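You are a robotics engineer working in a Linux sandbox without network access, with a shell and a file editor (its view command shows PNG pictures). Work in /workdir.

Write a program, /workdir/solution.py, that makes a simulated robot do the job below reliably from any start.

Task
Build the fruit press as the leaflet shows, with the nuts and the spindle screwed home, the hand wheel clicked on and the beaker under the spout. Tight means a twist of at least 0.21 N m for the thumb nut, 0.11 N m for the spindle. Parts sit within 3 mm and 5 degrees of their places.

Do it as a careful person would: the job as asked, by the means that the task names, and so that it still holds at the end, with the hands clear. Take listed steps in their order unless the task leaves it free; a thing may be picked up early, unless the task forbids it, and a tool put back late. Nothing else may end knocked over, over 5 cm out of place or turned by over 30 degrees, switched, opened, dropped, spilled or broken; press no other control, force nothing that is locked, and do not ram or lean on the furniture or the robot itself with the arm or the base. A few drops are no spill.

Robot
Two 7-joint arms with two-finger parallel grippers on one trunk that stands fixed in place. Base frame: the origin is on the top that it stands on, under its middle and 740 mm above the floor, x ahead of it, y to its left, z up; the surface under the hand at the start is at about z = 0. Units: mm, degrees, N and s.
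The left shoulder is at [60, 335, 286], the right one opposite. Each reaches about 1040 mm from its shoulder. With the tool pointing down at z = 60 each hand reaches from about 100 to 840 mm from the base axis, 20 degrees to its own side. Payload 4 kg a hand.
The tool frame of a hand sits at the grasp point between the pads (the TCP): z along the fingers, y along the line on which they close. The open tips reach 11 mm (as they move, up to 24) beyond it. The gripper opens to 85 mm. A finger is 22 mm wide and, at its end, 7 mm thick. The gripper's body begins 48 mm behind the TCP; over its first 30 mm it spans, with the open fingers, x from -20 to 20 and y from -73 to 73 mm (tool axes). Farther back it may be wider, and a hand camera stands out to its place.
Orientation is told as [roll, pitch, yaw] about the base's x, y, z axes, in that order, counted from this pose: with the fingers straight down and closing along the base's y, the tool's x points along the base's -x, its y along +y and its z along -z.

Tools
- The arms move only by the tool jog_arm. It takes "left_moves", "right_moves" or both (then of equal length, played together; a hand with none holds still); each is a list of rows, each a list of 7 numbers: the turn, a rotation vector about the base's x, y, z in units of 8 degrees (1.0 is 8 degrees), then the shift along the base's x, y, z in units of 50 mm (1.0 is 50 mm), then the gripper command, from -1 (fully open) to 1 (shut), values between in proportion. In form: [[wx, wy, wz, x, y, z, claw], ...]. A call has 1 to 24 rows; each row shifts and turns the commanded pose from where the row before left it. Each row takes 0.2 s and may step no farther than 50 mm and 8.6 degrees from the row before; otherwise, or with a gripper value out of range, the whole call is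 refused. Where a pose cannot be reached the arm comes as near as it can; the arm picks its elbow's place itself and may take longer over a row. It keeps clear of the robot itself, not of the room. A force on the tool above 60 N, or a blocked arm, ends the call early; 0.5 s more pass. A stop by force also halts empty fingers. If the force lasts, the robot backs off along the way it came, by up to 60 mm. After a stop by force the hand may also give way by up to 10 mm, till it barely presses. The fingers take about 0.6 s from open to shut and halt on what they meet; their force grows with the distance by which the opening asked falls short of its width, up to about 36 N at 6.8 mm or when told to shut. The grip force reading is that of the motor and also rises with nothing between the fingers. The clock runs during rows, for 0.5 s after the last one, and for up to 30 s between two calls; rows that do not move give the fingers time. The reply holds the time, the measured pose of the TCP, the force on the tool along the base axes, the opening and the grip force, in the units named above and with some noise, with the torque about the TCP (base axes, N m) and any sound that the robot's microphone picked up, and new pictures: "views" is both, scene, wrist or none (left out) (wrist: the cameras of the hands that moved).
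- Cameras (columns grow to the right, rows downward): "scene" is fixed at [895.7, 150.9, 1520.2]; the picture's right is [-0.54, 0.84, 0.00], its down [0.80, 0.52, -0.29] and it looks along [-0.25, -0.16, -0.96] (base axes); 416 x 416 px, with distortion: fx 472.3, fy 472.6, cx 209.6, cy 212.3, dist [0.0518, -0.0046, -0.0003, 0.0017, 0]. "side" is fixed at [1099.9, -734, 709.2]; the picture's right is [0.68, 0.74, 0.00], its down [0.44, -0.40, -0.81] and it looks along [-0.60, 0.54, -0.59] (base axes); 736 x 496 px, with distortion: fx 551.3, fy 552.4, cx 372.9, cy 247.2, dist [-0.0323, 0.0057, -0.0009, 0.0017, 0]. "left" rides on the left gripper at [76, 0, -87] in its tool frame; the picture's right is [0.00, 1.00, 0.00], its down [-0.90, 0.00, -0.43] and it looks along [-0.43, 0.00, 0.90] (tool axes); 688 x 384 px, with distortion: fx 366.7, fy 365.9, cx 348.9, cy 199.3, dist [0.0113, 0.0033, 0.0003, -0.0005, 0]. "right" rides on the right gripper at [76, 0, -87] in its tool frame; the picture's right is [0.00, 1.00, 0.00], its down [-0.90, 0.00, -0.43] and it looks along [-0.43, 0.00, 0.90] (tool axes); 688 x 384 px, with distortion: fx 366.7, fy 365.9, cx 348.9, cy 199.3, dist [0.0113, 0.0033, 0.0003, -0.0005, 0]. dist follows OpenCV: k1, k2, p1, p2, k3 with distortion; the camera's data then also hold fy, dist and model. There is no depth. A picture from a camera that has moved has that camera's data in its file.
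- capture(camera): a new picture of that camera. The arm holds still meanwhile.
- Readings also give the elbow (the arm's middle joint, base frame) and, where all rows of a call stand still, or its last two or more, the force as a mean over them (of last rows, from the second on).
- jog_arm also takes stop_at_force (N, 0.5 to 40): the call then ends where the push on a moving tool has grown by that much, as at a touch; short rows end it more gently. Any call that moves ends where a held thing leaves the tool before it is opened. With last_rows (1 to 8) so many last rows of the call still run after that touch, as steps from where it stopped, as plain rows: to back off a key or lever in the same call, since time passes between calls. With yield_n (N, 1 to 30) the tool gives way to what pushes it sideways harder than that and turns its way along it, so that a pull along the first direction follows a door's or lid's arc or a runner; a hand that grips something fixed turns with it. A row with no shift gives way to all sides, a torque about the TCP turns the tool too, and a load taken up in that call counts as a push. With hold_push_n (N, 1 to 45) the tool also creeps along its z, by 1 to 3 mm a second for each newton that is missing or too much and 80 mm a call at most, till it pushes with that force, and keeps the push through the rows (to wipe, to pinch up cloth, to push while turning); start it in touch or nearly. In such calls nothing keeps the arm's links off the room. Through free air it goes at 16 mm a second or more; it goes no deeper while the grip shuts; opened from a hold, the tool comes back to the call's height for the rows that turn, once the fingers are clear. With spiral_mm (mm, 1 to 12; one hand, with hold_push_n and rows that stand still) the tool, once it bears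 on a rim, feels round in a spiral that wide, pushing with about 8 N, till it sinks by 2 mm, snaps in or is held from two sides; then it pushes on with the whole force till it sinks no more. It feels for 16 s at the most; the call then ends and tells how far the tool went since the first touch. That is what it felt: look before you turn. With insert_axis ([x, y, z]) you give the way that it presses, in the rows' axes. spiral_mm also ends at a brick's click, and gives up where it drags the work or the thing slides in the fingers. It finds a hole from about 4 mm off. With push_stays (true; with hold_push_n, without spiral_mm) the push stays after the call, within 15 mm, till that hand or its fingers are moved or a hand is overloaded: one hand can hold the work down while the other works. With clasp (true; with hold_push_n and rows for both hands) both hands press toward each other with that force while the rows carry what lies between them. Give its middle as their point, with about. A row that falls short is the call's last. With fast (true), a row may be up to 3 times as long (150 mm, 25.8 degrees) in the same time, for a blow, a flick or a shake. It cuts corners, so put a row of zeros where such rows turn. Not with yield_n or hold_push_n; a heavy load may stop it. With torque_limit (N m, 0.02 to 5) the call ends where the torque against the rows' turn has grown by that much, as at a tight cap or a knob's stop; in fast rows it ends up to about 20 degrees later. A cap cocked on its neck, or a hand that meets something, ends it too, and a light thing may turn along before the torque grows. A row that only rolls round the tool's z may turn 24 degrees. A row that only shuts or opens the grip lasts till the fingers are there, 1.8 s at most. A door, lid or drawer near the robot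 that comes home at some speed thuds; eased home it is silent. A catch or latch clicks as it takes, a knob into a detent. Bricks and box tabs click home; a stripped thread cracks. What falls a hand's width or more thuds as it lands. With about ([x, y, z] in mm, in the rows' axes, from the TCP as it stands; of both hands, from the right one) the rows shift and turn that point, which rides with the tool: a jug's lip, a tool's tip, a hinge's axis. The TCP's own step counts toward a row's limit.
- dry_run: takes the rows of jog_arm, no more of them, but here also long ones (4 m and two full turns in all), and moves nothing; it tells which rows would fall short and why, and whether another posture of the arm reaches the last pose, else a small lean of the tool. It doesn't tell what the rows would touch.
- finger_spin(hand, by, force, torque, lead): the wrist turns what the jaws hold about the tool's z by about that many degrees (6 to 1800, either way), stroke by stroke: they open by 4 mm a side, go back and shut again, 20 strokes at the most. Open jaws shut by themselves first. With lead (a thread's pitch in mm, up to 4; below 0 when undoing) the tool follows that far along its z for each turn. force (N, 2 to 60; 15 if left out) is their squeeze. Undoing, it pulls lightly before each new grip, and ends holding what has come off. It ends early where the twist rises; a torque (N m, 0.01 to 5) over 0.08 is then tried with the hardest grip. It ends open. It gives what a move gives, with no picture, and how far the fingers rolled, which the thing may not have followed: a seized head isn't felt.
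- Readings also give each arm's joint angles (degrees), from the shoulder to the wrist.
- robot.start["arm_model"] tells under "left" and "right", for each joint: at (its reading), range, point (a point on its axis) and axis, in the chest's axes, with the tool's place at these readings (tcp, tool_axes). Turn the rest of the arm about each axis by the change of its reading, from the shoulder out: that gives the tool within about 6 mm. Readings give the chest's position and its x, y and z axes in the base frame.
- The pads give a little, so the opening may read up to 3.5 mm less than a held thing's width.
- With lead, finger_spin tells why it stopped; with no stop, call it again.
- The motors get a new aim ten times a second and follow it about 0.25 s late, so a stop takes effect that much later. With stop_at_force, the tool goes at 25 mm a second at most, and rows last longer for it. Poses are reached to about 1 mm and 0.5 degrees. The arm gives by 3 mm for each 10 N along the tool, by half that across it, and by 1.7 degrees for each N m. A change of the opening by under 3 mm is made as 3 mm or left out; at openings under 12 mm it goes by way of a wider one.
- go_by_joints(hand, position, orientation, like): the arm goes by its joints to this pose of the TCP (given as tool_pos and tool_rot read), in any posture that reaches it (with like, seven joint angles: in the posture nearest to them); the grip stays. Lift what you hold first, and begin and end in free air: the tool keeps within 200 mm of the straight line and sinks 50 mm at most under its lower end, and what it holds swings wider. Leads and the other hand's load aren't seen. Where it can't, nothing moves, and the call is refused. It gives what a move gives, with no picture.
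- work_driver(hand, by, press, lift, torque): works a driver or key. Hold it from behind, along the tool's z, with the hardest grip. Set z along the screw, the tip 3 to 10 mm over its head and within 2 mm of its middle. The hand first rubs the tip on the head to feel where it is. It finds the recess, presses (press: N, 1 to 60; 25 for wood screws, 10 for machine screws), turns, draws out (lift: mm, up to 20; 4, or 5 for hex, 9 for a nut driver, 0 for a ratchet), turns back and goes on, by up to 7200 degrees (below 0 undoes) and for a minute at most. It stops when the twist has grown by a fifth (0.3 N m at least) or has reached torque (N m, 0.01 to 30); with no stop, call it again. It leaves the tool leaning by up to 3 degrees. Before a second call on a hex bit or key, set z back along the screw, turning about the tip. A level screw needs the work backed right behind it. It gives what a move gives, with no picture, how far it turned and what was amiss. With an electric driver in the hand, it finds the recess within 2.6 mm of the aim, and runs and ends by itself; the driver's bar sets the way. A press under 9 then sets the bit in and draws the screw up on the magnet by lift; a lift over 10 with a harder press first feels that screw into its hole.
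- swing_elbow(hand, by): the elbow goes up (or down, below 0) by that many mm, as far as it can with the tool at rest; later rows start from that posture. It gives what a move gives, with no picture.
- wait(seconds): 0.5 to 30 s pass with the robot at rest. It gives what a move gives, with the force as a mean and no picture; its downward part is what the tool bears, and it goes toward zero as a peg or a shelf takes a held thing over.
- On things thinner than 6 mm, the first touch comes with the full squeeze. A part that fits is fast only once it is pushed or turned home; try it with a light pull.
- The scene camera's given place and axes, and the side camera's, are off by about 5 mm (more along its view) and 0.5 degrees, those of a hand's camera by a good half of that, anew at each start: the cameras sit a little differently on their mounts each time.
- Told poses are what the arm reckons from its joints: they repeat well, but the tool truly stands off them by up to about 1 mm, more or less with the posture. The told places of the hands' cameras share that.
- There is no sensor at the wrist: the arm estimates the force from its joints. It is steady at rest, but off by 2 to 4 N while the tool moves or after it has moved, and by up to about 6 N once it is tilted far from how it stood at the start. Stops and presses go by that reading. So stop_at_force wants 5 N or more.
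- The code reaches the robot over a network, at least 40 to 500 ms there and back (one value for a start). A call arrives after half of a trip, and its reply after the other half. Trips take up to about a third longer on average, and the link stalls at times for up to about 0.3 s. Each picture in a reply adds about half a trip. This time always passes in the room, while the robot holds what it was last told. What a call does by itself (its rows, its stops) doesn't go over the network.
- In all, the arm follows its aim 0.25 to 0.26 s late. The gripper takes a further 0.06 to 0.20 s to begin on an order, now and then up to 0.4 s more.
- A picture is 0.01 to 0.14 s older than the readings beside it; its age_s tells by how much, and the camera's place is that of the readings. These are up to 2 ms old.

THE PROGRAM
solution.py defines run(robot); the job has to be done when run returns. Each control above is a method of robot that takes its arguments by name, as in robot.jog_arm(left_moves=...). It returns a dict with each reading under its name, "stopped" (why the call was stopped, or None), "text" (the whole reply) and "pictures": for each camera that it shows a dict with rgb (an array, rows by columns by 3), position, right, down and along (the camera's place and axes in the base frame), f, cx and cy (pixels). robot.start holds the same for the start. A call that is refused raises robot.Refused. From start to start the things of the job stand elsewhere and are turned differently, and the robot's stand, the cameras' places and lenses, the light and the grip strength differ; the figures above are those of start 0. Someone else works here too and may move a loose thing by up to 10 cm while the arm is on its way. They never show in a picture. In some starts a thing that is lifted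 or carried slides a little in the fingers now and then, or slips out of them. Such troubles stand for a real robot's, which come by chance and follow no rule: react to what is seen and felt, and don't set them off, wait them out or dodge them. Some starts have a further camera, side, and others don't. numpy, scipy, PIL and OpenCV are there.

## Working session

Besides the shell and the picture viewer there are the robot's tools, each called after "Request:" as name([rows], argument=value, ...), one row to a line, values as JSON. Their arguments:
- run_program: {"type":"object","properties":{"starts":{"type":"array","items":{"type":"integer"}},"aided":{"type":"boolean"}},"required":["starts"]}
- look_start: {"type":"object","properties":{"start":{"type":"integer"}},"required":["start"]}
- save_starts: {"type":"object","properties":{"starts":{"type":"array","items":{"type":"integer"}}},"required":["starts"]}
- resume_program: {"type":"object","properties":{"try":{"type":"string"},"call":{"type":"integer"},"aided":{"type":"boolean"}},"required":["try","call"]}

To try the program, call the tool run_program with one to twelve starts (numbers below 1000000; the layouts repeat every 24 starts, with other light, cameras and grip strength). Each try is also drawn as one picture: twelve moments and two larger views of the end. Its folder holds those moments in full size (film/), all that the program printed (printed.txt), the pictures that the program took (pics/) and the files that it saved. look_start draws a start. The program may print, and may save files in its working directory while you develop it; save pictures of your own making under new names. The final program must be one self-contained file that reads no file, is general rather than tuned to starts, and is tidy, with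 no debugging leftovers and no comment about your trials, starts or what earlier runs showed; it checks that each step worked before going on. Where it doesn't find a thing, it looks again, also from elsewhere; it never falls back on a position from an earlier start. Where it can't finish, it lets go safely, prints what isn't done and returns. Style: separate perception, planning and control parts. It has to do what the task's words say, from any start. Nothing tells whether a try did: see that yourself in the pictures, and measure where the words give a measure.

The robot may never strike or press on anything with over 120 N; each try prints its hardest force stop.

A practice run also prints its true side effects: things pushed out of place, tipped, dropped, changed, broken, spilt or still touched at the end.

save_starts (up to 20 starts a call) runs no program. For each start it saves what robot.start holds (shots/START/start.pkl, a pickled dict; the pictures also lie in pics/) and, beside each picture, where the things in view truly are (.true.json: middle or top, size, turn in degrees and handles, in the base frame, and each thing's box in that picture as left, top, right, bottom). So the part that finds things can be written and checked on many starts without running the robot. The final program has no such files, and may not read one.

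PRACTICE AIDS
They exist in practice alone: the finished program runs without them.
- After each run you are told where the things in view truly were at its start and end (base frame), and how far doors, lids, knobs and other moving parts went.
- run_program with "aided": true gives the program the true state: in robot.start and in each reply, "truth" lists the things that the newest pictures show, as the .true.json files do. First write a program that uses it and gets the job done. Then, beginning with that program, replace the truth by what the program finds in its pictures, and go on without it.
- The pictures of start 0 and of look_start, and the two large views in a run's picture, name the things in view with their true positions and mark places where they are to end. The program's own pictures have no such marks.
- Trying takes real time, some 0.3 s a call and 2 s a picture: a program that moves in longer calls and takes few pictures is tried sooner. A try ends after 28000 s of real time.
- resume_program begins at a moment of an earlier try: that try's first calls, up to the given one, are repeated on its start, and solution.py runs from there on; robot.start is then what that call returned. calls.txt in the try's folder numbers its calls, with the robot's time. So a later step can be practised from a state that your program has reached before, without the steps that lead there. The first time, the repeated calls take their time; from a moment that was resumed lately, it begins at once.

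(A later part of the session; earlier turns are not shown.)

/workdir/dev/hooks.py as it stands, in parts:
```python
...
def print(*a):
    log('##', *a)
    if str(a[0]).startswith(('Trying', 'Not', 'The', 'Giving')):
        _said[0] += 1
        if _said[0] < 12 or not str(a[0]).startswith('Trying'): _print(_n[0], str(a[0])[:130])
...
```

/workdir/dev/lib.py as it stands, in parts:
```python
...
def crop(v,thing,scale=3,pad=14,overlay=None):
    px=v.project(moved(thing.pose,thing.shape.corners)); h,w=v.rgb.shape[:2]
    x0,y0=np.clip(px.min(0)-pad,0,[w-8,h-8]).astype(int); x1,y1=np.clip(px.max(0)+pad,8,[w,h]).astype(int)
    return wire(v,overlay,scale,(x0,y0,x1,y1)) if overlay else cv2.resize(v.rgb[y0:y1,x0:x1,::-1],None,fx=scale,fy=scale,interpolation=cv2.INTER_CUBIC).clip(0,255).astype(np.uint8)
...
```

Request:
run_program(starts=[169,170,171,172,173,174,175,176,177,178,179,180])

```text
start 169: the program ran to its end; ended at 1602 s after 357 calls; force stops 0; side effects: none; picture: runs/028_start169/film.png
truly, at the start (base frame, mm): fruit press base middle [552.0, 243.0, 123.0], turned 94.0 degrees; stave middle [741.0, -93.0, 57.0], turned -81.0 degrees; stave middle [733.0, -42.0, 57.0], turned -81.0 degrees; stave middle [724.0, 10.0, 57.0], turned -81.0 degrees; stave middle [716.0, 61.0, 57.0], turned -81.0 degrees; stave middle [686.0, -102.0, 57.0], turned -81.0 degrees; stave middle [678.0, -51.0, 57.0], turned -81.0 degrees; stave middle [669.0, 0.0, 57.0], turned -81.0 degrees; stave middle [661.0, 52.0, 57.0], turned -81.0 degrees; black hoop middle [419.0, 460.0, 8.0], turned 85.0 degrees; brass hoop middle [510.0, 30.0, 8.0], turned 88.0 degrees; plunger middle [508.0, -103.0, 51.0], turned 64.0 degrees; cross beam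 middle [710.0, 575.0, 10.0], turned 90.0 degrees; juice beaker middle [739.0, 316.0, 24.0], turned 56.0 degrees; thumb nut middle [599.0, 479.0, 12.0], turned 98.0 degrees; thumb nut middle [645.0, 422.0, 12.0], turned 81.0 degrees
truly, at the end (base frame, mm): fruit press base middle [552.0, 243.0, 123.0], turned 94.0 degrees; stave middle [526.0, 190.0, 127.0], turned -176.0 degrees; stave middle [519.0, 291.0, 127.0], turned 4.0 degrees; stave middle [472.0, 237.0, 127.0], turned 94.0 degrees; stave middle [561.0, 207.0, 127.0], turned -131.0 degrees; stave middle [574.0, 244.0, 127.0], turned -86.0 degrees; stave middle [556.0, 279.0, 127.0], turned -41.0 degrees; stave middle [484.0, 274.0, 127.0], turned 49.0 degrees; stave middle [489.0, 202.0, 127.0], turned 139.0 degrees; black hoop middle [523.0, 240.0, 118.0], turned 94.0 degrees; brass hoop middle [523.0, 240.0, 162.0], turned 94.0 degrees; plunger middle [524.0, 239.0, 141.0], turned 91.0 degrees; cross beam middle [522.0, 242.0, 225.0], turned -86.0 degrees; juice beaker middle [629.0, 248.0, 36.0], turned -31.0 degrees; thumb nut middle [515.0, 342.0, 247.0], turned 58.0 degrees; thumb nut middle [529.0, 139.0, 247.0], turned 10.0 degrees
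Trying again, as the left arm was stopped: stopped in row 13 (left hand): the held thing left the tool; the commanded pose is now the measured one.
The press is built.

start 170: the program ran to its end; ended at 1552 s after 379 calls; force stops 0; side effects: none; picture: runs/028_start170/film.png
truly, at the start (base frame, mm): fruit press base middle [521.0, 249.0, 123.0], turned 103.0 degrees; stave middle [731.0, -137.0, 57.0], turned -100.0 degrees; stave middle [740.0, -86.0, 57.0], turned -100.0 degrees; stave middle [749.0, -35.0, 57.0], turned -100.0 degrees; stave middle [758.0, 17.0, 57.0], turned -100.0 degrees; stave middle [676.0, -128.0, 57.0], turned -100.0 degrees; stave middle [685.0, -76.0, 57.0], turned -100.0 degrees; stave middle [693.0, -25.0, 57.0], turned -100.0 degrees; stave middle [702.0, 26.0, 57.0], turned -100.0 degrees; black hoop middle [476.0, 478.0, 8.0], turned 89.0 degrees; brass hoop middle [525.0, 14.0, 8.0], turned 90.0 degrees; plunger middle [537.0, -151.0, 51.0], turned 106.0 degrees; cross beam middle [732.0, 587.0, 10.0], turned 94.0 degrees; juice beaker middle [707.0, 244.0, 24.0], turned 61.0 degrees; thumb nut middle [699.0, 408.0, 12.0], turned 110.0 degrees; thumb nut middle [670.0, 512.0, 12.0], turned 80.0 degrees
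truly, at the end (base frame, mm): fruit press base middle [521.0, 249.0, 123.0], turned 103.0 degrees; stave middle [503.0, 193.0, 127.0], turned -167.0 degrees; stave middle [482.0, 292.0, 127.0], turned 12.0 degrees; stave middle [543.0, 253.0, 127.0], turned -78.0 degrees; stave middle [450.0, 270.0, 127.0], turned 57.0 degrees; stave middle [443.0, 232.0, 127.0], turned 103.0 degrees; stave middle [465.0, 199.0, 127.0], turned 148.0 degrees; stave middle [520.0, 286.0, 127.0], turned -32.0 degrees; stave middle [536.0, 215.0, 127.0], turned -122.0 degrees; black hoop middle [493.0, 242.0, 118.0], turned 103.0 degrees; brass hoop middle [493.0, 243.0, 162.0], turned 102.0 degrees; plunger middle [493.0, 242.0, 141.0], turned 134.0 degrees; cross beam middle [492.0, 243.0, 225.0], turned -78.0 degrees; juice beaker middle [596.0, 265.0, 36.0], turned 163.0 degrees; thumb nut middle [515.0, 143.0, 247.0], turned 63.0 degrees; thumb nut middle [470.0, 342.0, 247.0], turned 30.0 degrees
Trying again, as the nut is not where it should be.
The press is built.

start 171: the program ran to its end; ended at 1366 s after 352 calls; force stops 0; side effects: none; picture: runs/028_start171/film.png
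truly, at the start (base frame, mm): fruit press base middle [586.0, 243.0, 123.0], turned 91.0 degrees; stave middle [726.0, -103.0, 57.0], turned -95.0 degrees; stave middle [730.0, -52.0, 57.0], turned -95.0 degrees; stave middle [735.0, 0.0, 57.0], turned -95.0 degrees; stave middle [739.0, 52.0, 57.0], turned -95.0 degrees; stave middle [670.0, -98.0, 57.0], turned -95.0 degrees; stave middle [674.0, -47.0, 57.0], turned -95.0 degrees; stave middle [679.0, 5.0, 57.0], turned -95.0 degrees; stave middle [683.0, 57.0, 57.0], turned -95.0 degrees; black hoop middle [495.0, 447.0, 8.0], turned 90.0 degrees; brass hoop middle [481.0, 41.0, 8.0], turned 90.0 degrees; plunger middle [429.0, -110.0, 51.0], turned 103.0 degrees; cross beam middle [748.0, 542.0, 10.0], turned 87.0 degrees; juice beaker middle [737.0, 355.0, 24.0], turned 88.0 degrees; thumb nut middle [674.0, 433.0, 12.0], turned 106.0 degrees; thumb nut middle [629.0, 485.0, 12.0], turned 93.0 degrees
truly, at the end (base frame, mm): fruit press base middle [586.0, 243.0, 123.0], turned 91.0 degrees; stave middle [558.0, 191.0, 127.0], turned -179.0 degrees; stave middle [556.0, 293.0, 127.0], turned 1.0 degrees; stave middle [608.0, 243.0, 127.0], turned -88.0 degrees; stave middle [521.0, 205.0, 127.0], turned 136.0 degrees; stave middle [506.0, 241.0, 127.0], turned 91.0 degrees; stave middle [592.0, 278.0, 127.0], turned -44.0 degrees; stave middle [594.0, 206.0, 127.0], turned -133.0 degrees; stave middle [520.0, 277.0, 127.0], turned 46.0 degrees; black hoop middle [557.0, 242.0, 118.0], turned 91.0 degrees; brass hoop middle [558.0, 242.0, 162.0], turned 91.0 degrees; plunger middle [558.0, 241.0, 141.0], turned 134.0 degrees; cross beam middle [556.0, 242.0, 225.0], turned 91.0 degrees; juice beaker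 middle [662.0, 244.0, 36.0], turned 30.0 degrees; thumb nut middle [559.0, 140.0, 247.0], turned 52.0 degrees; thumb nut middle [555.0, 344.0, 247.0], turned 54.0 degrees
The press is built.

start 172: the program ran to its end; ended at 1856 s after 478 calls; force stops 0; side effects: none; picture: runs/028_start172/film.png
truly, at the start (base frame, mm): fruit press base middle [566.0, 271.0, 123.0], turned 89.0 degrees; stave middle [735.0, -123.0, 57.0], turned -83.0 degrees; stave middle [729.0, -71.0, 57.0], turned -83.0 degrees; stave middle [722.0, -20.0, 57.0], turned -83.0 degrees; stave middle [715.0, 32.0, 57.0], turned -83.0 degrees; stave middle [680.0, -130.0, 57.0], turned -83.0 degrees; stave middle [673.0, -78.0, 57.0], turned -83.0 degrees; stave middle [666.0, -27.0, 57.0], turned -83.0 degrees; stave middle [660.0, 25.0, 57.0], turned -83.0 degrees; black hoop middle [509.0, 490.0, 8.0], turned 91.0 degrees; brass hoop middle [471.0, 9.0, 8.0], turned 90.0 degrees; plunger middle [446.0, -135.0, 51.0], turned 64.0 degrees; cross beam middle [724.0, 580.0, 10.0], turned 91.0 degrees; juice beaker middle [742.0, 321.0, 24.0], turned 64.0 degrees; thumb nut middle [736.0, 422.0, 12.0], turned 112.0 degrees; thumb nut middle [647.0, 466.0, 12.0], turned 76.0 degrees
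truly, at the end (base frame, mm): fruit press base middle [566.0, 271.0, 123.0], turned 89.0 degrees; stave middle [536.0, 221.0, 127.0], turned 179.0 degrees; stave middle [500.0, 237.0, 127.0], turned 134.0 degrees; stave middle [588.0, 271.0, 127.0], turned -91.0 degrees; stave middle [573.0, 307.0, 127.0], turned -46.0 degrees; stave middle [538.0, 323.0, 127.0], turned -1.0 degrees; stave middle [486.0, 273.0, 127.0], turned 89.0 degrees; stave middle [572.0, 235.0, 127.0], turned -136.0 degrees; stave middle [502.0, 309.0, 127.0], turned 44.0 degrees; black hoop middle [536.0, 272.0, 118.0], turned 89.0 degrees; brass hoop middle [537.0, 272.0, 162.0], turned 89.0 degrees; plunger middle [538.0, 272.0, 141.0], turned 108.0 degrees; cross beam middle [537.0, 271.0, 225.0], turned -91.0 degrees; juice beaker middle [642.0, 269.0, 36.0], turned -28.0 degrees; thumb nut middle [534.0, 170.0, 247.0], turned 52.0 degrees; thumb nut middle [539.0, 374.0, 247.0], turned 31.0 degrees
Trying again, as the left arm was stopped: stopped in row 7 (left hand): the held thing left the tool; the commanded pose is now the measured one.
Trying again, as the left arm was stopped: stopped in row 18 (left hand): the held thing left the tool; the commanded pose is now the measured one.
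Trying again, as the left arm was stopped: stopped in row 22 (left hand): the held thing left the tool; the commanded pose is now the measured one.
The press is built.

start 173: the program ran to its end; ended at 1374 s after 338 calls; force stops 0; side effects: none; picture: runs/028_start173/film.png
truly, at the start (base frame, mm): fruit press base middle [507.0, 258.0, 123.0], turned 90.0 degrees; stave middle [723.0, -30.0, 57.0], turned -97.0 degrees; stave middle [730.0, 22.0, 57.0], turned -97.0 degrees; stave middle [737.0, 73.0, 57.0], turned -97.0 degrees; stave middle [743.0, 125.0, 57.0], turned -97.0 degrees; stave middle [668.0, -23.0, 57.0], turned -97.0 degrees; stave middle [674.0, 29.0, 57.0], turned -97.0 degrees; stave middle [681.0, 80.0, 57.0], turned -97.0 degrees; stave middle [688.0, 132.0, 57.0], turned -97.0 degrees; black hoop middle [503.0, 470.0, 8.0], turned 85.0 degrees; brass hoop middle [503.0, 36.0, 8.0], turned 80.0 degrees; plunger middle [502.0, -119.0, 51.0], turned 61.0 degrees; cross beam middle [726.0, 595.0, 10.0], turned 81.0 degrees; juice beaker middle [747.0, 279.0, 24.0], turned 96.0 degrees; thumb nut middle [653.0, 331.0, 12.0], turned 72.0 degrees; thumb nut middle [657.0, 428.0, 12.0], turned 128.0 degrees
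truly, at the end (base frame, mm): fruit press base middle [507.0, 258.0, 123.0], turned 90.0 degrees; stave middle [478.0, 207.0, 127.0], turned 180.0 degrees; stave middle [478.0, 309.0, 127.0], turned -1.0 degrees; stave middle [528.0, 258.0, 127.0], turned -90.0 degrees; stave middle [427.0, 258.0, 127.0], turned 90.0 degrees; stave middle [513.0, 294.0, 127.0], turned -45.0 degrees; stave middle [514.0, 222.0, 127.0], turned -135.0 degrees; stave middle [442.0, 294.0, 127.0], turned 45.0 degrees; stave middle [442.0, 223.0, 127.0], turned 135.0 degrees; black hoop middle [477.0, 257.0, 118.0], turned 90.0 degrees; brass hoop middle [478.0, 258.0, 162.0], turned 90.0 degrees; plunger middle [479.0, 257.0, 141.0], turned 90.0 degrees; cross beam middle [478.0, 257.0, 225.0], turned -90.0 degrees; juice beaker middle [583.0, 258.0, 36.0], turned 4.0 degrees; thumb nut middle [478.0, 360.0, 247.0], turned 46.0 degrees; thumb nut middle [477.0, 156.0, 247.0], turned 55.0 degrees
The press is built.

start 174: the program ran to its end; ended at 1410 s after 354 calls; force stops 0; side effects: none; picture: runs/028_start174/film.png
truly, at the start (base frame, mm): fruit press base middle [561.0, 263.0, 123.0], turned 88.0 degrees; stave middle [703.0, -108.0, 57.0], turned -95.0 degrees; stave middle [708.0, -56.0, 57.0], turned -95.0 degrees; stave middle [713.0, -4.0, 57.0], turned -95.0 degrees; stave middle [718.0, 48.0, 57.0], turned -95.0 degrees; stave middle [647.0, -102.0, 57.0], turned -95.0 degrees; stave middle [652.0, -51.0, 57.0], turned -95.0 degrees; stave middle [657.0, 1.0, 57.0], turned -95.0 degrees; stave middle [662.0, 53.0, 57.0], turned -95.0 degrees; black hoop middle [471.0, 509.0, 8.0], turned 84.0 degrees; brass hoop middle [440.0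, 37.0, 8.0], turned 102.0 degrees; plunger middle [561.0, -113.0, 51.0], turned 73.0 degrees; cross beam middle [717.0, 603.0, 10.0], turned 85.0 degrees; juice beaker middle [746.0, 222.0, 24.0], turned 71.0 degrees; thumb nut middle [721.0, 449.0, 12.0], turned 66.0 degrees; thumb nut middle [592.0, 497.0, 12.0], turned 99.0 degrees
truly, at the end (base frame, mm): fruit press base middle [561.0, 263.0, 123.0], turned 88.0 degrees; stave middle [530.0, 213.0, 127.0], turned 179.0 degrees; stave middle [533.0, 314.0, 127.0], turned -2.0 degrees; stave middle [582.0, 262.0, 127.0], turned -92.0 degrees; stave middle [568.0, 299.0, 127.0], turned -48.0 degrees; stave middle [481.0, 265.0, 127.0], turned 88.0 degrees; stave middle [566.0, 227.0, 127.0], turned -137.0 degrees; stave middle [496.0, 301.0, 127.0], turned 44.0 degrees; stave middle [494.0, 229.0, 127.0], turned 133.0 degrees; black hoop middle [532.0, 263.0, 118.0], turned 89.0 degrees; brass hoop middle [532.0, 263.0, 162.0], turned 88.0 degrees; plunger middle [532.0, 264.0, 141.0], turned 116.0 degrees; cross beam middle [532.0, 263.0, 225.0], turned -92.0 degrees; juice beaker middle [637.0, 260.0, 36.0], turned -22.0 degrees; thumb nut middle [529.0, 162.0, 247.0], turned 11.0 degrees; thumb nut middle [534.0, 366.0, 247.0], turned 52.0 degrees
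Trying again, as the left arm was stopped: stopped in row 1 (left hand): the held thing left the tool; the commanded pose is now the measured one.
The press is built.

start 175: the program ran to its end; ended at 1416 s after 332 calls; force stops 0; side effects: none; picture: runs/028_start175/film.png
truly, at the start (base frame, mm): fruit press base middle [507.0, 251.0, 123.0], turned 83.0 degrees; stave middle [745.0, -75.0, 57.0], turned -86.0 degrees; stave middle [741.0, -24.0, 57.0], turned -86.0 degrees; stave middle [737.0, 28.0, 57.0], turned -86.0 degrees; stave middle [733.0, 80.0, 57.0], turned -86.0 degrees; stave middle [689.0, -80.0, 57.0], turned -86.0 degrees; stave middle [685.0, -28.0, 57.0], turned -86.0 degrees; stave middle [681.0, 24.0, 57.0], turned -86.0 degrees; stave middle [677.0, 76.0, 57.0], turned -86.0 degrees; black hoop middle [442.0, 468.0, 8.0], turned 88.0 degrees; brass hoop middle [473.0, 27.0, 8.0], turned 90.0 degrees; plunger middle [493.0, -140.0, 51.0], turned 86.0 degrees; cross beam middle [732.0, 547.0, 10.0], turned 98.0 degrees; juice beaker middle [734.0, 342.0, 24.0], turned 102.0 degrees; thumb nut middle [664.0, 322.0, 12.0], turned 97.0 degrees; thumb nut middle [667.0, 507.0, 12.0], turned 93.0 degrees
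truly, at the end (base frame, mm): fruit press base middle [507.0, 251.0, 123.0], turned 82.0 degrees; stave middle [471.0, 205.0, 127.0], turned 172.0 degrees; stave middle [484.0, 305.0, 127.0], turned -7.0 degrees; stave middle [427.0, 262.0, 127.0], turned 83.0 degrees; stave middle [508.0, 215.0, 127.0], turned -142.0 degrees; stave middle [528.0, 248.0, 127.0], turned -98.0 degrees; stave middle [518.0, 286.0, 127.0], turned -53.0 degrees; stave middle [447.0, 295.0, 127.0], turned 37.0 degrees; stave middle [437.0, 224.0, 127.0], turned 128.0 degrees; black hoop middle [477.0, 256.0, 118.0], turned 83.0 degrees; brass hoop middle [477.0, 256.0, 162.0], turned 83.0 degrees; plunger middle [478.0, 255.0, 141.0], turned 123.0 degrees; cross beam middle [477.0, 255.0, 225.0], turned -98.0 degrees; juice beaker middle [582.0, 241.0, 36.0], turned 4.0 degrees; thumb nut middle [491.0, 356.0, 247.0], turned 80.0 degrees; thumb nut middle [464.0, 154.0, 247.0], turned 32.0 degrees
The press is built.

start 176: the program ran to its end; ended at 1477 s after 348 calls; force stops 0; side effects: none; picture: runs/028_start176/film.png
truly, at the start (base frame, mm): fruit press base middle [563.0, 274.0, 123.0], turned 91.0 degrees; stave middle [757.0, -95.0, 57.0], turned -79.0 degrees; stave middle [748.0, -44.0, 57.0], turned -79.0 degrees; stave middle [738.0, 7.0, 57.0], turned -79.0 degrees; stave middle [728.0, 59.0, 57.0], turned -79.0 degrees; stave middle [702.0, -105.0, 57.0], turned -79.0 degrees; stave middle [693.0, -54.0, 57.0], turned -79.0 degrees; stave middle [683.0, -3.0, 57.0], turned -79.0 degrees; stave middle [673.0, 48.0, 57.0], turned -79.0 degrees; black hoop middle [493.0, 492.0, 8.0], turned 94.0 degrees; brass hoop middle [497.0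, 24.0, 8.0], turned 97.0 degrees; plunger middle [515.0, -138.0, 51.0], turned 112.0 degrees; cross beam middle [737.0, 528.0, 10.0], turned 98.0 degrees; juice beaker middle [732.0, 290.0, 24.0], turned 95.0 degrees; thumb nut middle [612.0, 438.0, 12.0], turned 92.0 degrees; thumb nut middle [638.0, 494.0, 12.0], turned 76.0 degrees
truly, at the end (base frame, mm): fruit press base middle [563.0, 274.0, 123.0], turned 91.0 degrees; stave middle [535.0, 222.0, 127.0], turned -179.0 degrees; stave middle [533.0, 324.0, 127.0], turned 1.0 degrees; stave middle [483.0, 272.0, 127.0], turned 91.0 degrees; stave middle [570.0, 238.0, 127.0], turned -134.0 degrees; stave middle [585.0, 274.0, 127.0], turned -89.0 degrees; stave middle [569.0, 310.0, 127.0], turned -44.0 degrees; stave middle [497.0, 308.0, 127.0], turned 46.0 degrees; stave middle [499.0, 236.0, 127.0], turned 137.0 degrees; black hoop middle [534.0, 274.0, 118.0], turned 92.0 degrees; brass hoop middle [534.0, 273.0, 162.0], turned 91.0 degrees; plunger middle [534.0, 273.0, 141.0], turned 143.0 degrees; cross beam middle [534.0, 273.0, 225.0], turned -89.0 degrees; juice beaker middle [639.0, 276.0, 36.0], turned 4.0 degrees; thumb nut middle [532.0, 375.0, 247.0], turned 52.0 degrees; thumb nut middle [536.0, 171.0, 247.0], turned 22.0 degrees
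The press is built.

start 177: the program ran to its end; ended at 2570 s after 613 calls; force stops 0; side effects: none; picture: runs/028_start177/film.png
truly, at the start (base frame, mm): fruit press base middle [560.0, 255.0, 123.0], turned 100.0 degrees; stave middle [739.0, -123.0, 57.0], turned -90.0 degrees; stave middle [739.0, -71.0, 57.0], turned -90.0 degrees; stave middle [739.0, -19.0, 57.0], turned -90.0 degrees; stave middle [740.0, 33.0, 57.0], turned -90.0 degrees; stave middle [683.0, -122.0, 57.0], turned -90.0 degrees; stave middle [683.0, -70.0, 57.0], turned -90.0 degrees; stave middle [683.0, -18.0, 57.0], turned -90.0 degrees; stave middle [684.0, 34.0, 57.0], turned -90.0 degrees; black hoop middle [483.0, 489.0, 8.0], turned 96.0 degrees; brass hoop middle [508.0, 11.0, 8.0], turned 94.0 degrees; plunger middle [595.0, -134.0, 51.0], turned 107.0 degrees; cross beam middle [723.0, 576.0, 10.0], turned 91.0 degrees; juice beaker middle [734.0, 354.0, 24.0], turned 100.0 degrees; thumb nut middle [659.0, 439.0, 12.0], turned 98.0 degrees; thumb nut middle [666.0, 512.0, 12.0], turned 64.0 degrees
truly, at the end (base frame, mm): fruit press base middle [560.0, 255.0, 123.0], turned 100.0 degrees; stave middle [540.0, 200.0, 127.0], turned -170.0 degrees; stave middle [523.0, 300.0, 127.0], turned 10.0 degrees; stave middle [481.0, 242.0, 127.0], turned 100.0 degrees; stave middle [502.0, 208.0, 127.0], turned 145.0 degrees; stave middle [582.0, 258.0, 127.0], turned -81.0 degrees; stave middle [561.0, 292.0, 127.0], turned -35.0 degrees; stave middle [573.0, 220.0, 127.0], turned -125.0 degrees; stave middle [490.0, 279.0, 127.0], turned 55.0 degrees; black hoop middle [532.0, 249.0, 118.0], turned 99.0 degrees; brass hoop middle [532.0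, 250.0, 162.0], turned 99.0 degrees; plunger middle [533.0, 249.0, 141.0], turned 147.0 degrees; cross beam middle [532.0, 250.0, 225.0], turned -80.0 degrees; juice beaker middle [636.0, 267.0, 36.0], turned 49.0 degrees; thumb nut middle [514.0, 351.0, 247.0], turned 51.0 degrees; thumb nut middle [548.0, 149.0, 247.0], turned 4.0 degrees
Trying again, as the stave does not go into its place.
Trying again, as the stave is not where it should be.
Trying again, as the left arm was stopped: stopped in row 24 (left hand): the held thing left the tool; the commanded pose is now the measured one.
Trying again, as the left arm was stopped: stopped in row 20 (left hand): the held thing left the tool; the commanded pose is now the measured one.
Trying again, as the wheel is not where it should be.
Trying again, as the wheel is not where it should be.
The press is built.

start 178: the program ran to its end; ended at 1334 s after 334 calls; force stops 0; side effects: none; picture: runs/028_start178/film.png
truly, at the start (base frame, mm): fruit press base middle [534.0, 249.0, 123.0], turned 79.0 degrees; stave middle [742.0, -88.0, 57.0], turned -81.0 degrees; stave middle [734.0, -36.0, 57.0], turned -81.0 degrees; stave middle [725.0, 15.0, 57.0], turned -81.0 degrees; stave middle [717.0, 66.0, 57.0], turned -81.0 degrees; stave middle [687.0, -97.0, 57.0], turned -81.0 degrees; stave middle [678.0, -45.0, 57.0], turned -81.0 degrees; stave middle [670.0, 6.0, 57.0], turned -81.0 degrees; stave middle [662.0, 57.0, 57.0], turned -81.0 degrees; black hoop middle [455.0, 505.0, 8.0], turned 109.0 degrees; brass hoop middle [510.0, 33.0, 8.0], turned 91.0 degrees; plunger middle [488.0, -103.0, 51.0], turned 83.0 degrees; cross beam middle [732.0, 588.0, 10.0], turned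 85.0 degrees; juice beaker middle [708.0, 246.0, 24.0], turned 90.0 degrees; thumb nut middle [722.0, 427.0, 12.0], turned 79.0 degrees; thumb nut middle [648.0, 458.0, 12.0], turned 63.0 degrees
truly, at the end (base frame, mm): fruit press base middle [534.0, 249.0, 123.0], turned 79.0 degrees; stave middle [496.0, 205.0, 127.0], turned 169.0 degrees; stave middle [515.0, 305.0, 127.0], turned -11.0 degrees; stave middle [455.0, 264.0, 127.0], turned 79.0 degrees; stave middle [534.0, 213.0, 127.0], turned -145.0 degrees; stave middle [555.0, 245.0, 127.0], turned -101.0 degrees; stave middle [547.0, 283.0, 127.0], turned -56.0 degrees; stave middle [476.0, 297.0, 127.0], turned 34.0 degrees; stave middle [463.0, 226.0, 127.0], turned 124.0 degrees; black hoop middle [505.0, 255.0, 118.0], turned 79.0 degrees; brass hoop middle [505.0, 255.0, 162.0], turned 79.0 degrees; plunger middle [506.0, 254.0, 141.0], turned 117.0 degrees; cross beam middle [505.0, 256.0, 225.0], turned 79.0 degrees; juice beaker middle [609.0, 235.0, 36.0], turned 170.0 degrees; thumb nut middle [486.0, 154.0, 247.0], turned 10.0 degrees; thumb nut middle [524.0, 355.0, 247.0], turned 26.0 degrees
The press is built.

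start 179: the program ran to its end; ended at 1441 s after 342 calls; force stops 0; side effects: none; picture: runs/028_start179/film.png
truly, at the start (base frame, mm): fruit press base middle [547.0, 244.0, 123.0], turned 92.0 degrees; stave middle [746.0, -117.0, 57.0], turned -77.0 degrees; stave middle [735.0, -66.0, 57.0], turned -77.0 degrees; stave middle [723.0, -15.0, 57.0], turned -77.0 degrees; stave middle [711.0, 35.0, 57.0], turned -77.0 degrees; stave middle [692.0, -129.0, 57.0], turned -77.0 degrees; stave middle [680.0, -79.0, 57.0], turned -77.0 degrees; stave middle [668.0, -28.0, 57.0], turned -77.0 degrees; stave middle [657.0, 23.0, 57.0], turned -77.0 degrees; black hoop middle [411.0, 451.0, 8.0], turned 86.0 degrees; brass hoop middle [495.0, 31.0, 8.0], turned 85.0 degrees; plunger middle [550.0, -132.0, 51.0], turned 98.0 degrees; cross beam middle [731.0, 544.0, 10.0], turned 89.0 degrees; juice beaker middle [728.0, 229.0, 24.0], turned 83.0 degrees; thumb nut middle [670.0, 414.0, 12.0], turned 83.0 degrees; thumb nut middle [596.0, 438.0, 12.0], turned 113.0 degrees
truly, at the end (base frame, mm): fruit press base middle [547.0, 244.0, 123.0], turned 92.0 degrees; stave middle [519.0, 192.0, 127.0], turned -178.0 degrees; stave middle [516.0, 294.0, 127.0], turned 2.0 degrees; stave middle [467.0, 241.0, 127.0], turned 92.0 degrees; stave middle [555.0, 208.0, 127.0], turned -133.0 degrees; stave middle [568.0, 244.0, 127.0], turned -88.0 degrees; stave middle [553.0, 280.0, 127.0], turned -43.0 degrees; stave middle [480.0, 277.0, 127.0], turned 47.0 degrees; stave middle [483.0, 205.0, 127.0], turned 137.0 degrees; black hoop middle [517.0, 243.0, 118.0], turned 92.0 degrees; brass hoop middle [517.0, 243.0, 162.0], turned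 92.0 degrees; plunger middle [518.0, 242.0, 141.0], turned 130.0 degrees; cross beam middle [518.0, 242.0, 225.0], turned -88.0 degrees; juice beaker middle [623.0, 246.0, 36.0], turned 9.0 degrees; thumb nut middle [521.0, 141.0, 247.0], turned 26.0 degrees; thumb nut middle [514.0, 345.0, 247.0], turned 74.0 degrees
The press is built.

start 180: the program ran to its end; ended at 1345 s after 337 calls; force stops 0; side effects: none; picture: runs/028_start180/film.png
truly, at the start (base frame, mm): fruit press base middle [545.0, 257.0, 123.0], turned 91.0 degrees; stave middle [707.0, -128.0, 57.0], turned -96.0 degrees; stave middle [713.0, -77.0, 57.0], turned -96.0 degrees; stave middle [718.0, -25.0, 57.0], turned -96.0 degrees; stave middle [723.0, 27.0, 57.0], turned -96.0 degrees; stave middle [652.0, -123.0, 57.0], turned -96.0 degrees; stave middle [657.0, -71.0, 57.0], turned -96.0 degrees; stave middle [662.0, -19.0, 57.0], turned -96.0 degrees; stave middle [667.0, 32.0, 57.0], turned -96.0 degrees; black hoop middle [486.0, 477.0, 8.0], turned 95.0 degrees; brass hoop middle [499.0, 33.0, 8.0], turned 80.0 degrees; plunger middle [558.0, -159.0, 51.0], turned 58.0 degrees; cross beam middle [733.0, 557.0, 10.0], turned 91.0 degrees; juice beaker middle [737.0, 279.0, 24.0], turned 115.0 degrees; thumb nut middle [634.0, 411.0, 12.0], turned 95.0 degrees; thumb nut middle [608.0, 518.0, 12.0], turned 81.0 degrees
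truly, at the end (base frame, mm): fruit press base middle [545.0, 257.0, 123.0], turned 91.0 degrees; stave middle [516.0, 206.0, 127.0], turned -179.0 degrees; stave middle [514.0, 307.0, 127.0], turned 1.0 degrees; stave middle [566.0, 257.0, 127.0], turned -89.0 degrees; stave middle [551.0, 293.0, 127.0], turned -44.0 degrees; stave middle [464.0, 255.0, 127.0], turned 91.0 degrees; stave middle [552.0, 221.0, 127.0], turned -134.0 degrees; stave middle [479.0, 292.0, 127.0], turned 46.0 degrees; stave middle [480.0, 219.0, 127.0], turned 137.0 degrees; black hoop middle [515.0, 257.0, 118.0], turned 91.0 degrees; brass hoop middle [515.0, 256.0, 162.0], turned 91.0 degrees; plunger middle [516.0, 256.0, 141.0], turned 89.0 degrees; cross beam middle [515.0, 256.0, 225.0], turned -89.0 degrees; juice beaker middle [621.0, 259.0, 36.0], turned 26.0 degrees; thumb nut middle [517.0, 154.0, 247.0], turned 27.0 degrees; thumb nut middle [513.0, 358.0, 247.0], turned 41.0 degrees
The press is built.
```

```bash
cd /workdir; cmp solution.py dev/final_c.py && cmp solution.py runs/028_start180/solution.py && echo same; ls runs/028_start177 runs/028_start177/film; ls runs/028_start177/pics | tail -5; for i in $(seq 169 180); do echo $i $(grep -c finger_spin runs/028_start$i/calls.txt) spins, $(grep -c "left the tool" runs/028_start$i/printed.txt) slips; done; grep -n "open(\|pickle\|truth\|debug\|import " solution.py
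python3 - <<'E'
from PIL import Image, ImageDraw
import glob
W=Image.new('RGB',(4*420,3*300))
for k,i in enumerate(range(169,181)):
    fs=sorted(glob.glob(f'/workdir/runs/028_start{i}/pics/*_left.png')+glob.glob(f'/workdir/runs/028_start{i}/pics/*_right.png'), key=lambda f:int(f.split('/')[-1].split('_')[0]))
    print(i,[f.split('/')[-1] for f in fs[-8:]])
E
```

```text
same
runs/028_start177:
calls.txt
film
film.png
pics
printed.txt
solution.py

runs/028_start177/film:
00_0s.png
01_84s.png
02_153s.png
03_220s.png
04_372s.png
05_530s.png
06_831s.png
07_1147s.png
08_1517s.png
09_1826s.png
10_2264s.png
11_2570s.png
659_left.png
665_left.json
665_left.png
672_left.json
672_left.png
169 13 spins, 1 slips
170 15 spins, 0 slips
171 13 spins, 0 slips
172 14 spins, 3 slips
173 15 spins, 0 slips
174 14 spins, 1 slips
175 14 spins, 0 slips
176 14 spins, 0 slips
177 14 spins, 2 slips
178 13 spins, 0 slips
179 15 spins, 0 slips
180 14 spins, 0 slips
6:from collections import Counter, defaultdict
7:from contextlib import suppress
8:from dataclasses import dataclass, replace
9:from functools import cached_property, lru_cache
10:from itertools import islice, product, takewhile
12:import cv2
13:import numpy as np
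14:from scipy.ndimage import gaussian_filter
15:from scipy.optimize import least_squares
16:from scipy.spatial import ConvexHull, cKDTree
17:from scipy.spatial.transform import Rotation
1483:    def in_the_open(stance, need):
169 ['371_left.png', '373_left.png', '379_left.png', '388_left.png', '392_left.png', '394_left.png', '400_left.png', '407_left.png']
170 ['397_left.png', '399_left.png', '405_left.png', '413_left.png', '415_left.png', '417_left.png', '424_left.png', '431_left.png']
171 ['364_left.png', '366_left.png', '372_left.png', '380_left.png', '384_left.png', '386_left.png', '392_left.png', '400_left.png']
172 ['495_left.png', '497_left.png', '503_left.png', '511_left.png', '514_left.png', '516_left.png', '522_left.png', '530_left.png']
173 ['351_left.png', '353_left.png', '359_left.png', '368_left.png', '372_left.png', '374_left.png', '380_left.png', '387_left.png']
174 ['368_left.png', '370_left.png', '376_left.png', '384_left.png', '388_left.png', '390_left.png', '396_left.png', '403_left.png']
175 ['345_left.png', '347_left.png', '353_left.png', '362_left.png', '365_left.png', '367_left.png', '373_left.png', '380_left.png']
176 ['361_left.png', '363_left.png', '369_left.png', '377_left.png', '381_left.png', '383_left.png', '389_left.png', '396_left.png']
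177 ['637_left.png', '639_left.png', '645_left.png', '654_left.png', '657_left.png', '659_left.png', '665_left.png', '672_left.png']
178 ['345_left.png', '347_left.png', '353_left.png', '361_left.png', '365_left.png', '367_left.png', '373_left.png', '381_left.png']
179 ['356_left.png', '358_left.png', '364_left.png', '372_left.png', '376_left.png', '378_left.png', '384_left.png', '392_left.png']
180 ['349_left.png', '351_left.png', '357_left.png', '365_left.png', '369_left.png', '371_left.png', '377_left.png', '385_left.png']
```

View /workdir/runs/028_start177/film.png

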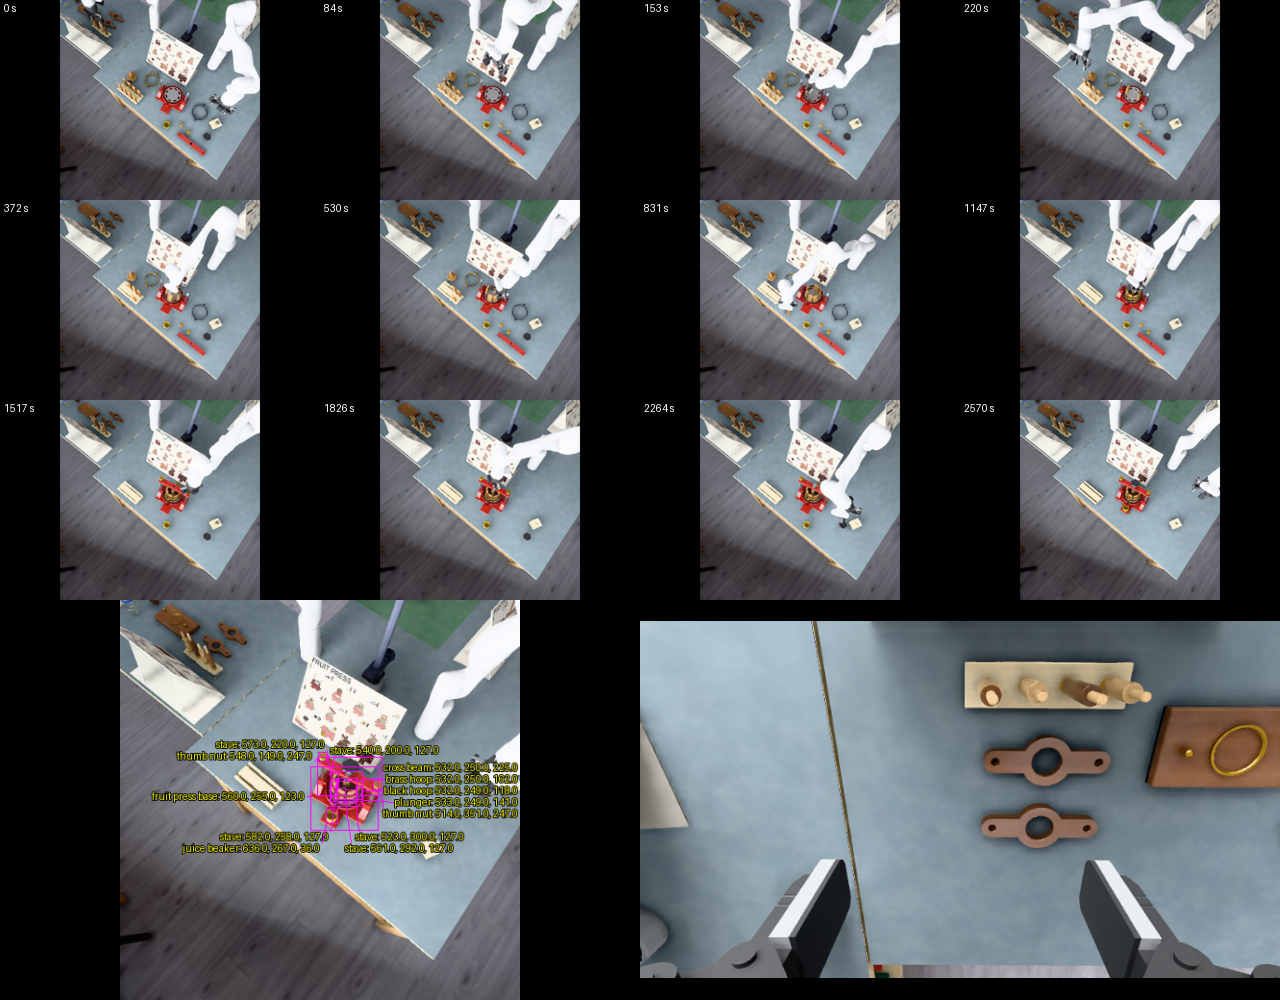

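```bash
cd /workdir; python3 - <<'E'
from PIL import Image, ImageDraw
import glob
for name,idx,box in (('wheel',-5,(170,60,530,384)),('end',-1,(120,0,570,384))):
    w,h=box[2]-box[0],box[3]-box[1]
    W=Image.new('RGB',(4*w,3*h))
    for k,i in enumerate(range(169,181)):
        fs=sorted(glob.glob(f'/workdir/runs/028_start{i}/pics/*_left.png'), key=lambda f:int(f.split('/')[-1].split('_')[0]))
        m=Image.open(fs[idx]).crop(box); ImageDraw.Draw(m).text((5,5),str(i),fill='yellow'); W.paste(m,((k%4)*w,(k//4)*h))
    W.save(f'/tmp/final_{name}.png')
E
grep -n finger_spin runs/028_start177/calls.txt | head -20; head -3 runs/028_start177/calls.txt
```

```text
389:389 1276.8 s finger_spin
391:391 1338.2 s finger_spin
392:392 1411.5 s finger_spin
393:393 1432.9 s finger_spin
394:394 1440.4 s finger_spin
411:411 1517.2 s finger_spin
413:413 1579.9 s finger_spin
414:414 1639.3 s finger_spin
415:415 1666.2 s finger_spin
416:416 1673.5 s finger_spin
435:435 1762.6 s finger_spin
437:437 1825.6 s finger_spin
438:438 1905.6 s finger_spin
439:439 1917.6 s finger_spin
1 2.0 s jog_arm
2 7.8 s jog_arm
3 9.1 s jog_arm
```

View /tmp/final_wheel.png

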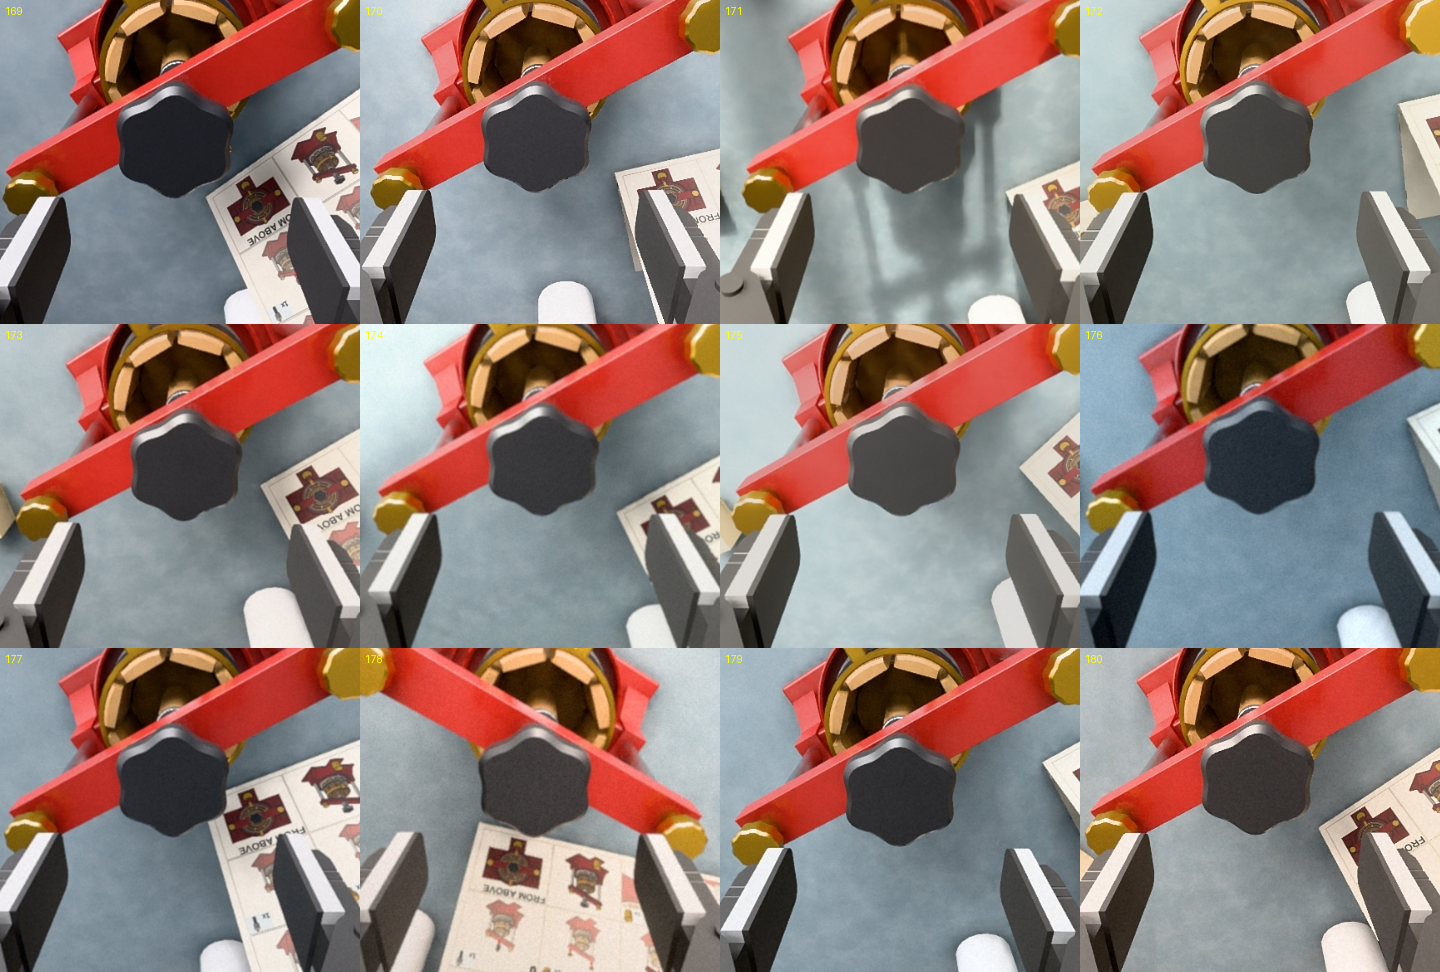

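View /tmp/final_end.png

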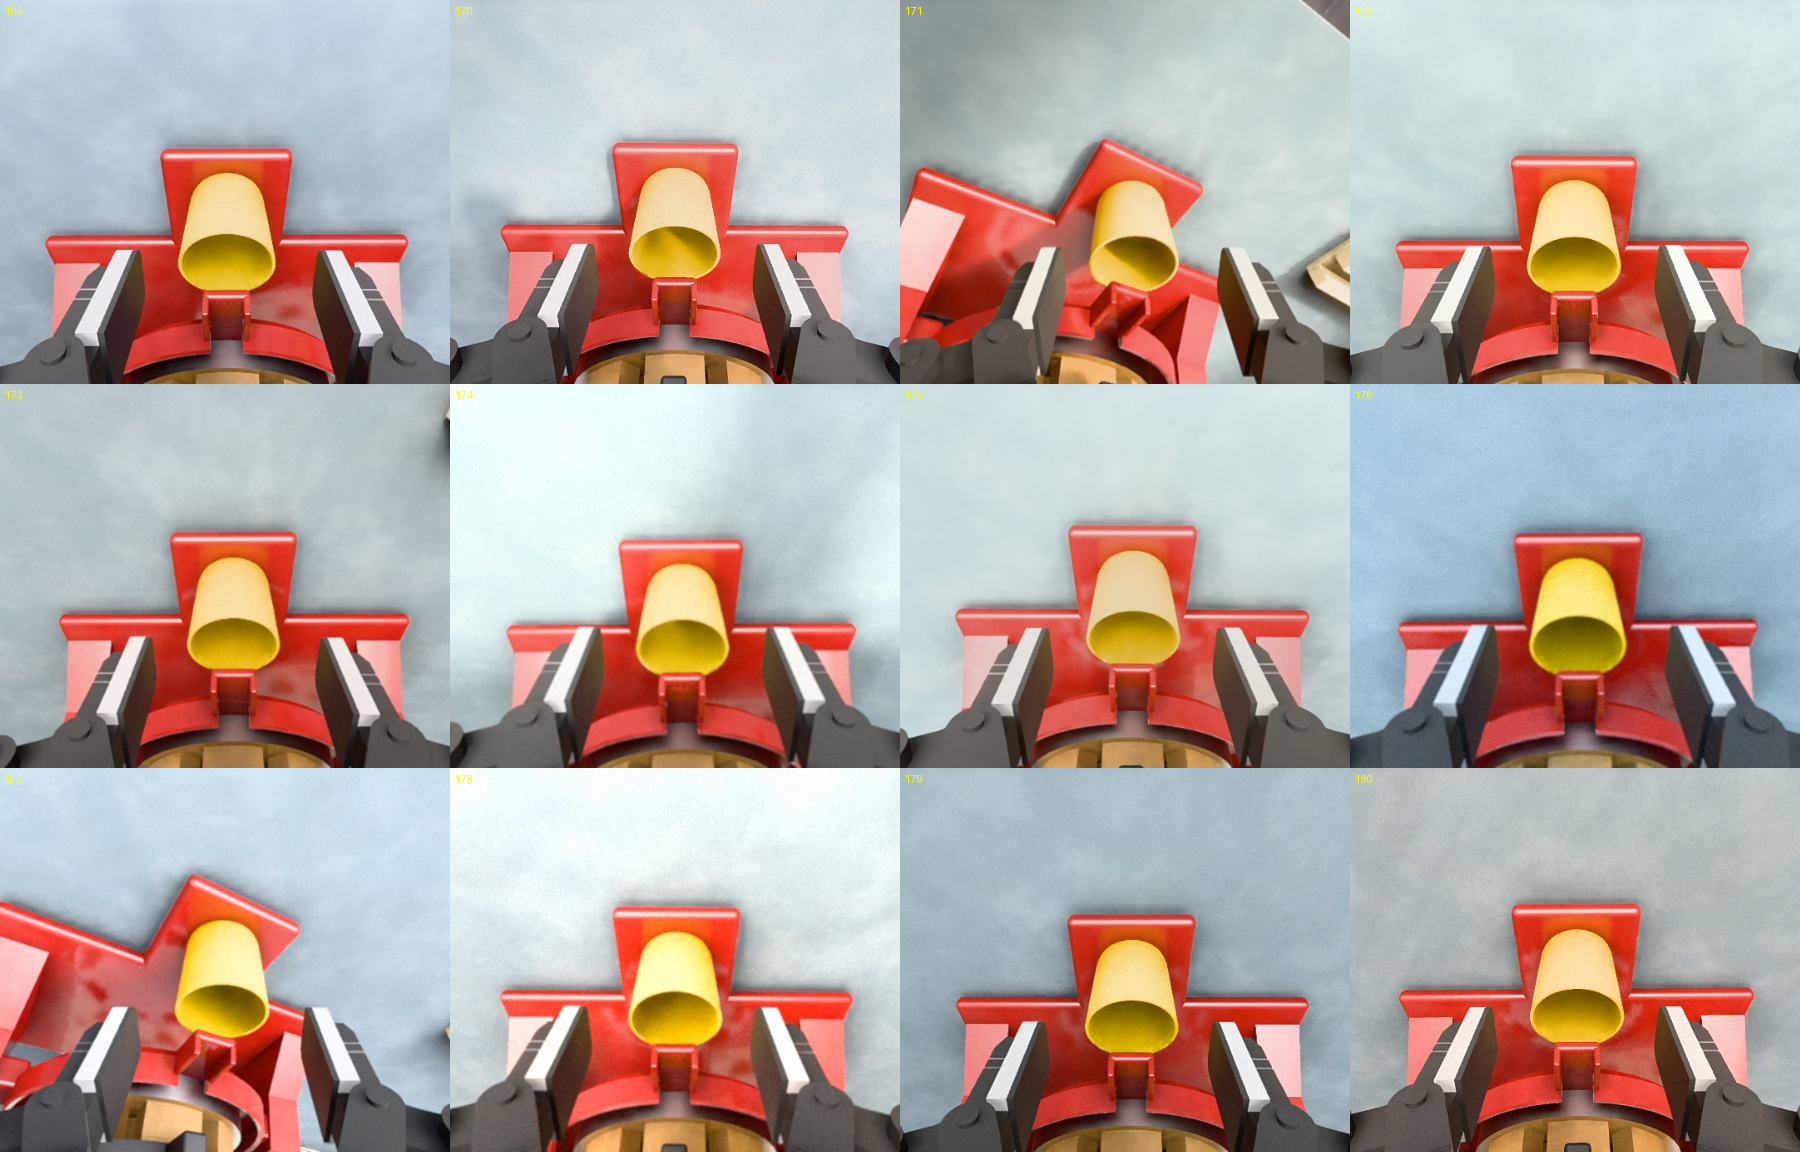

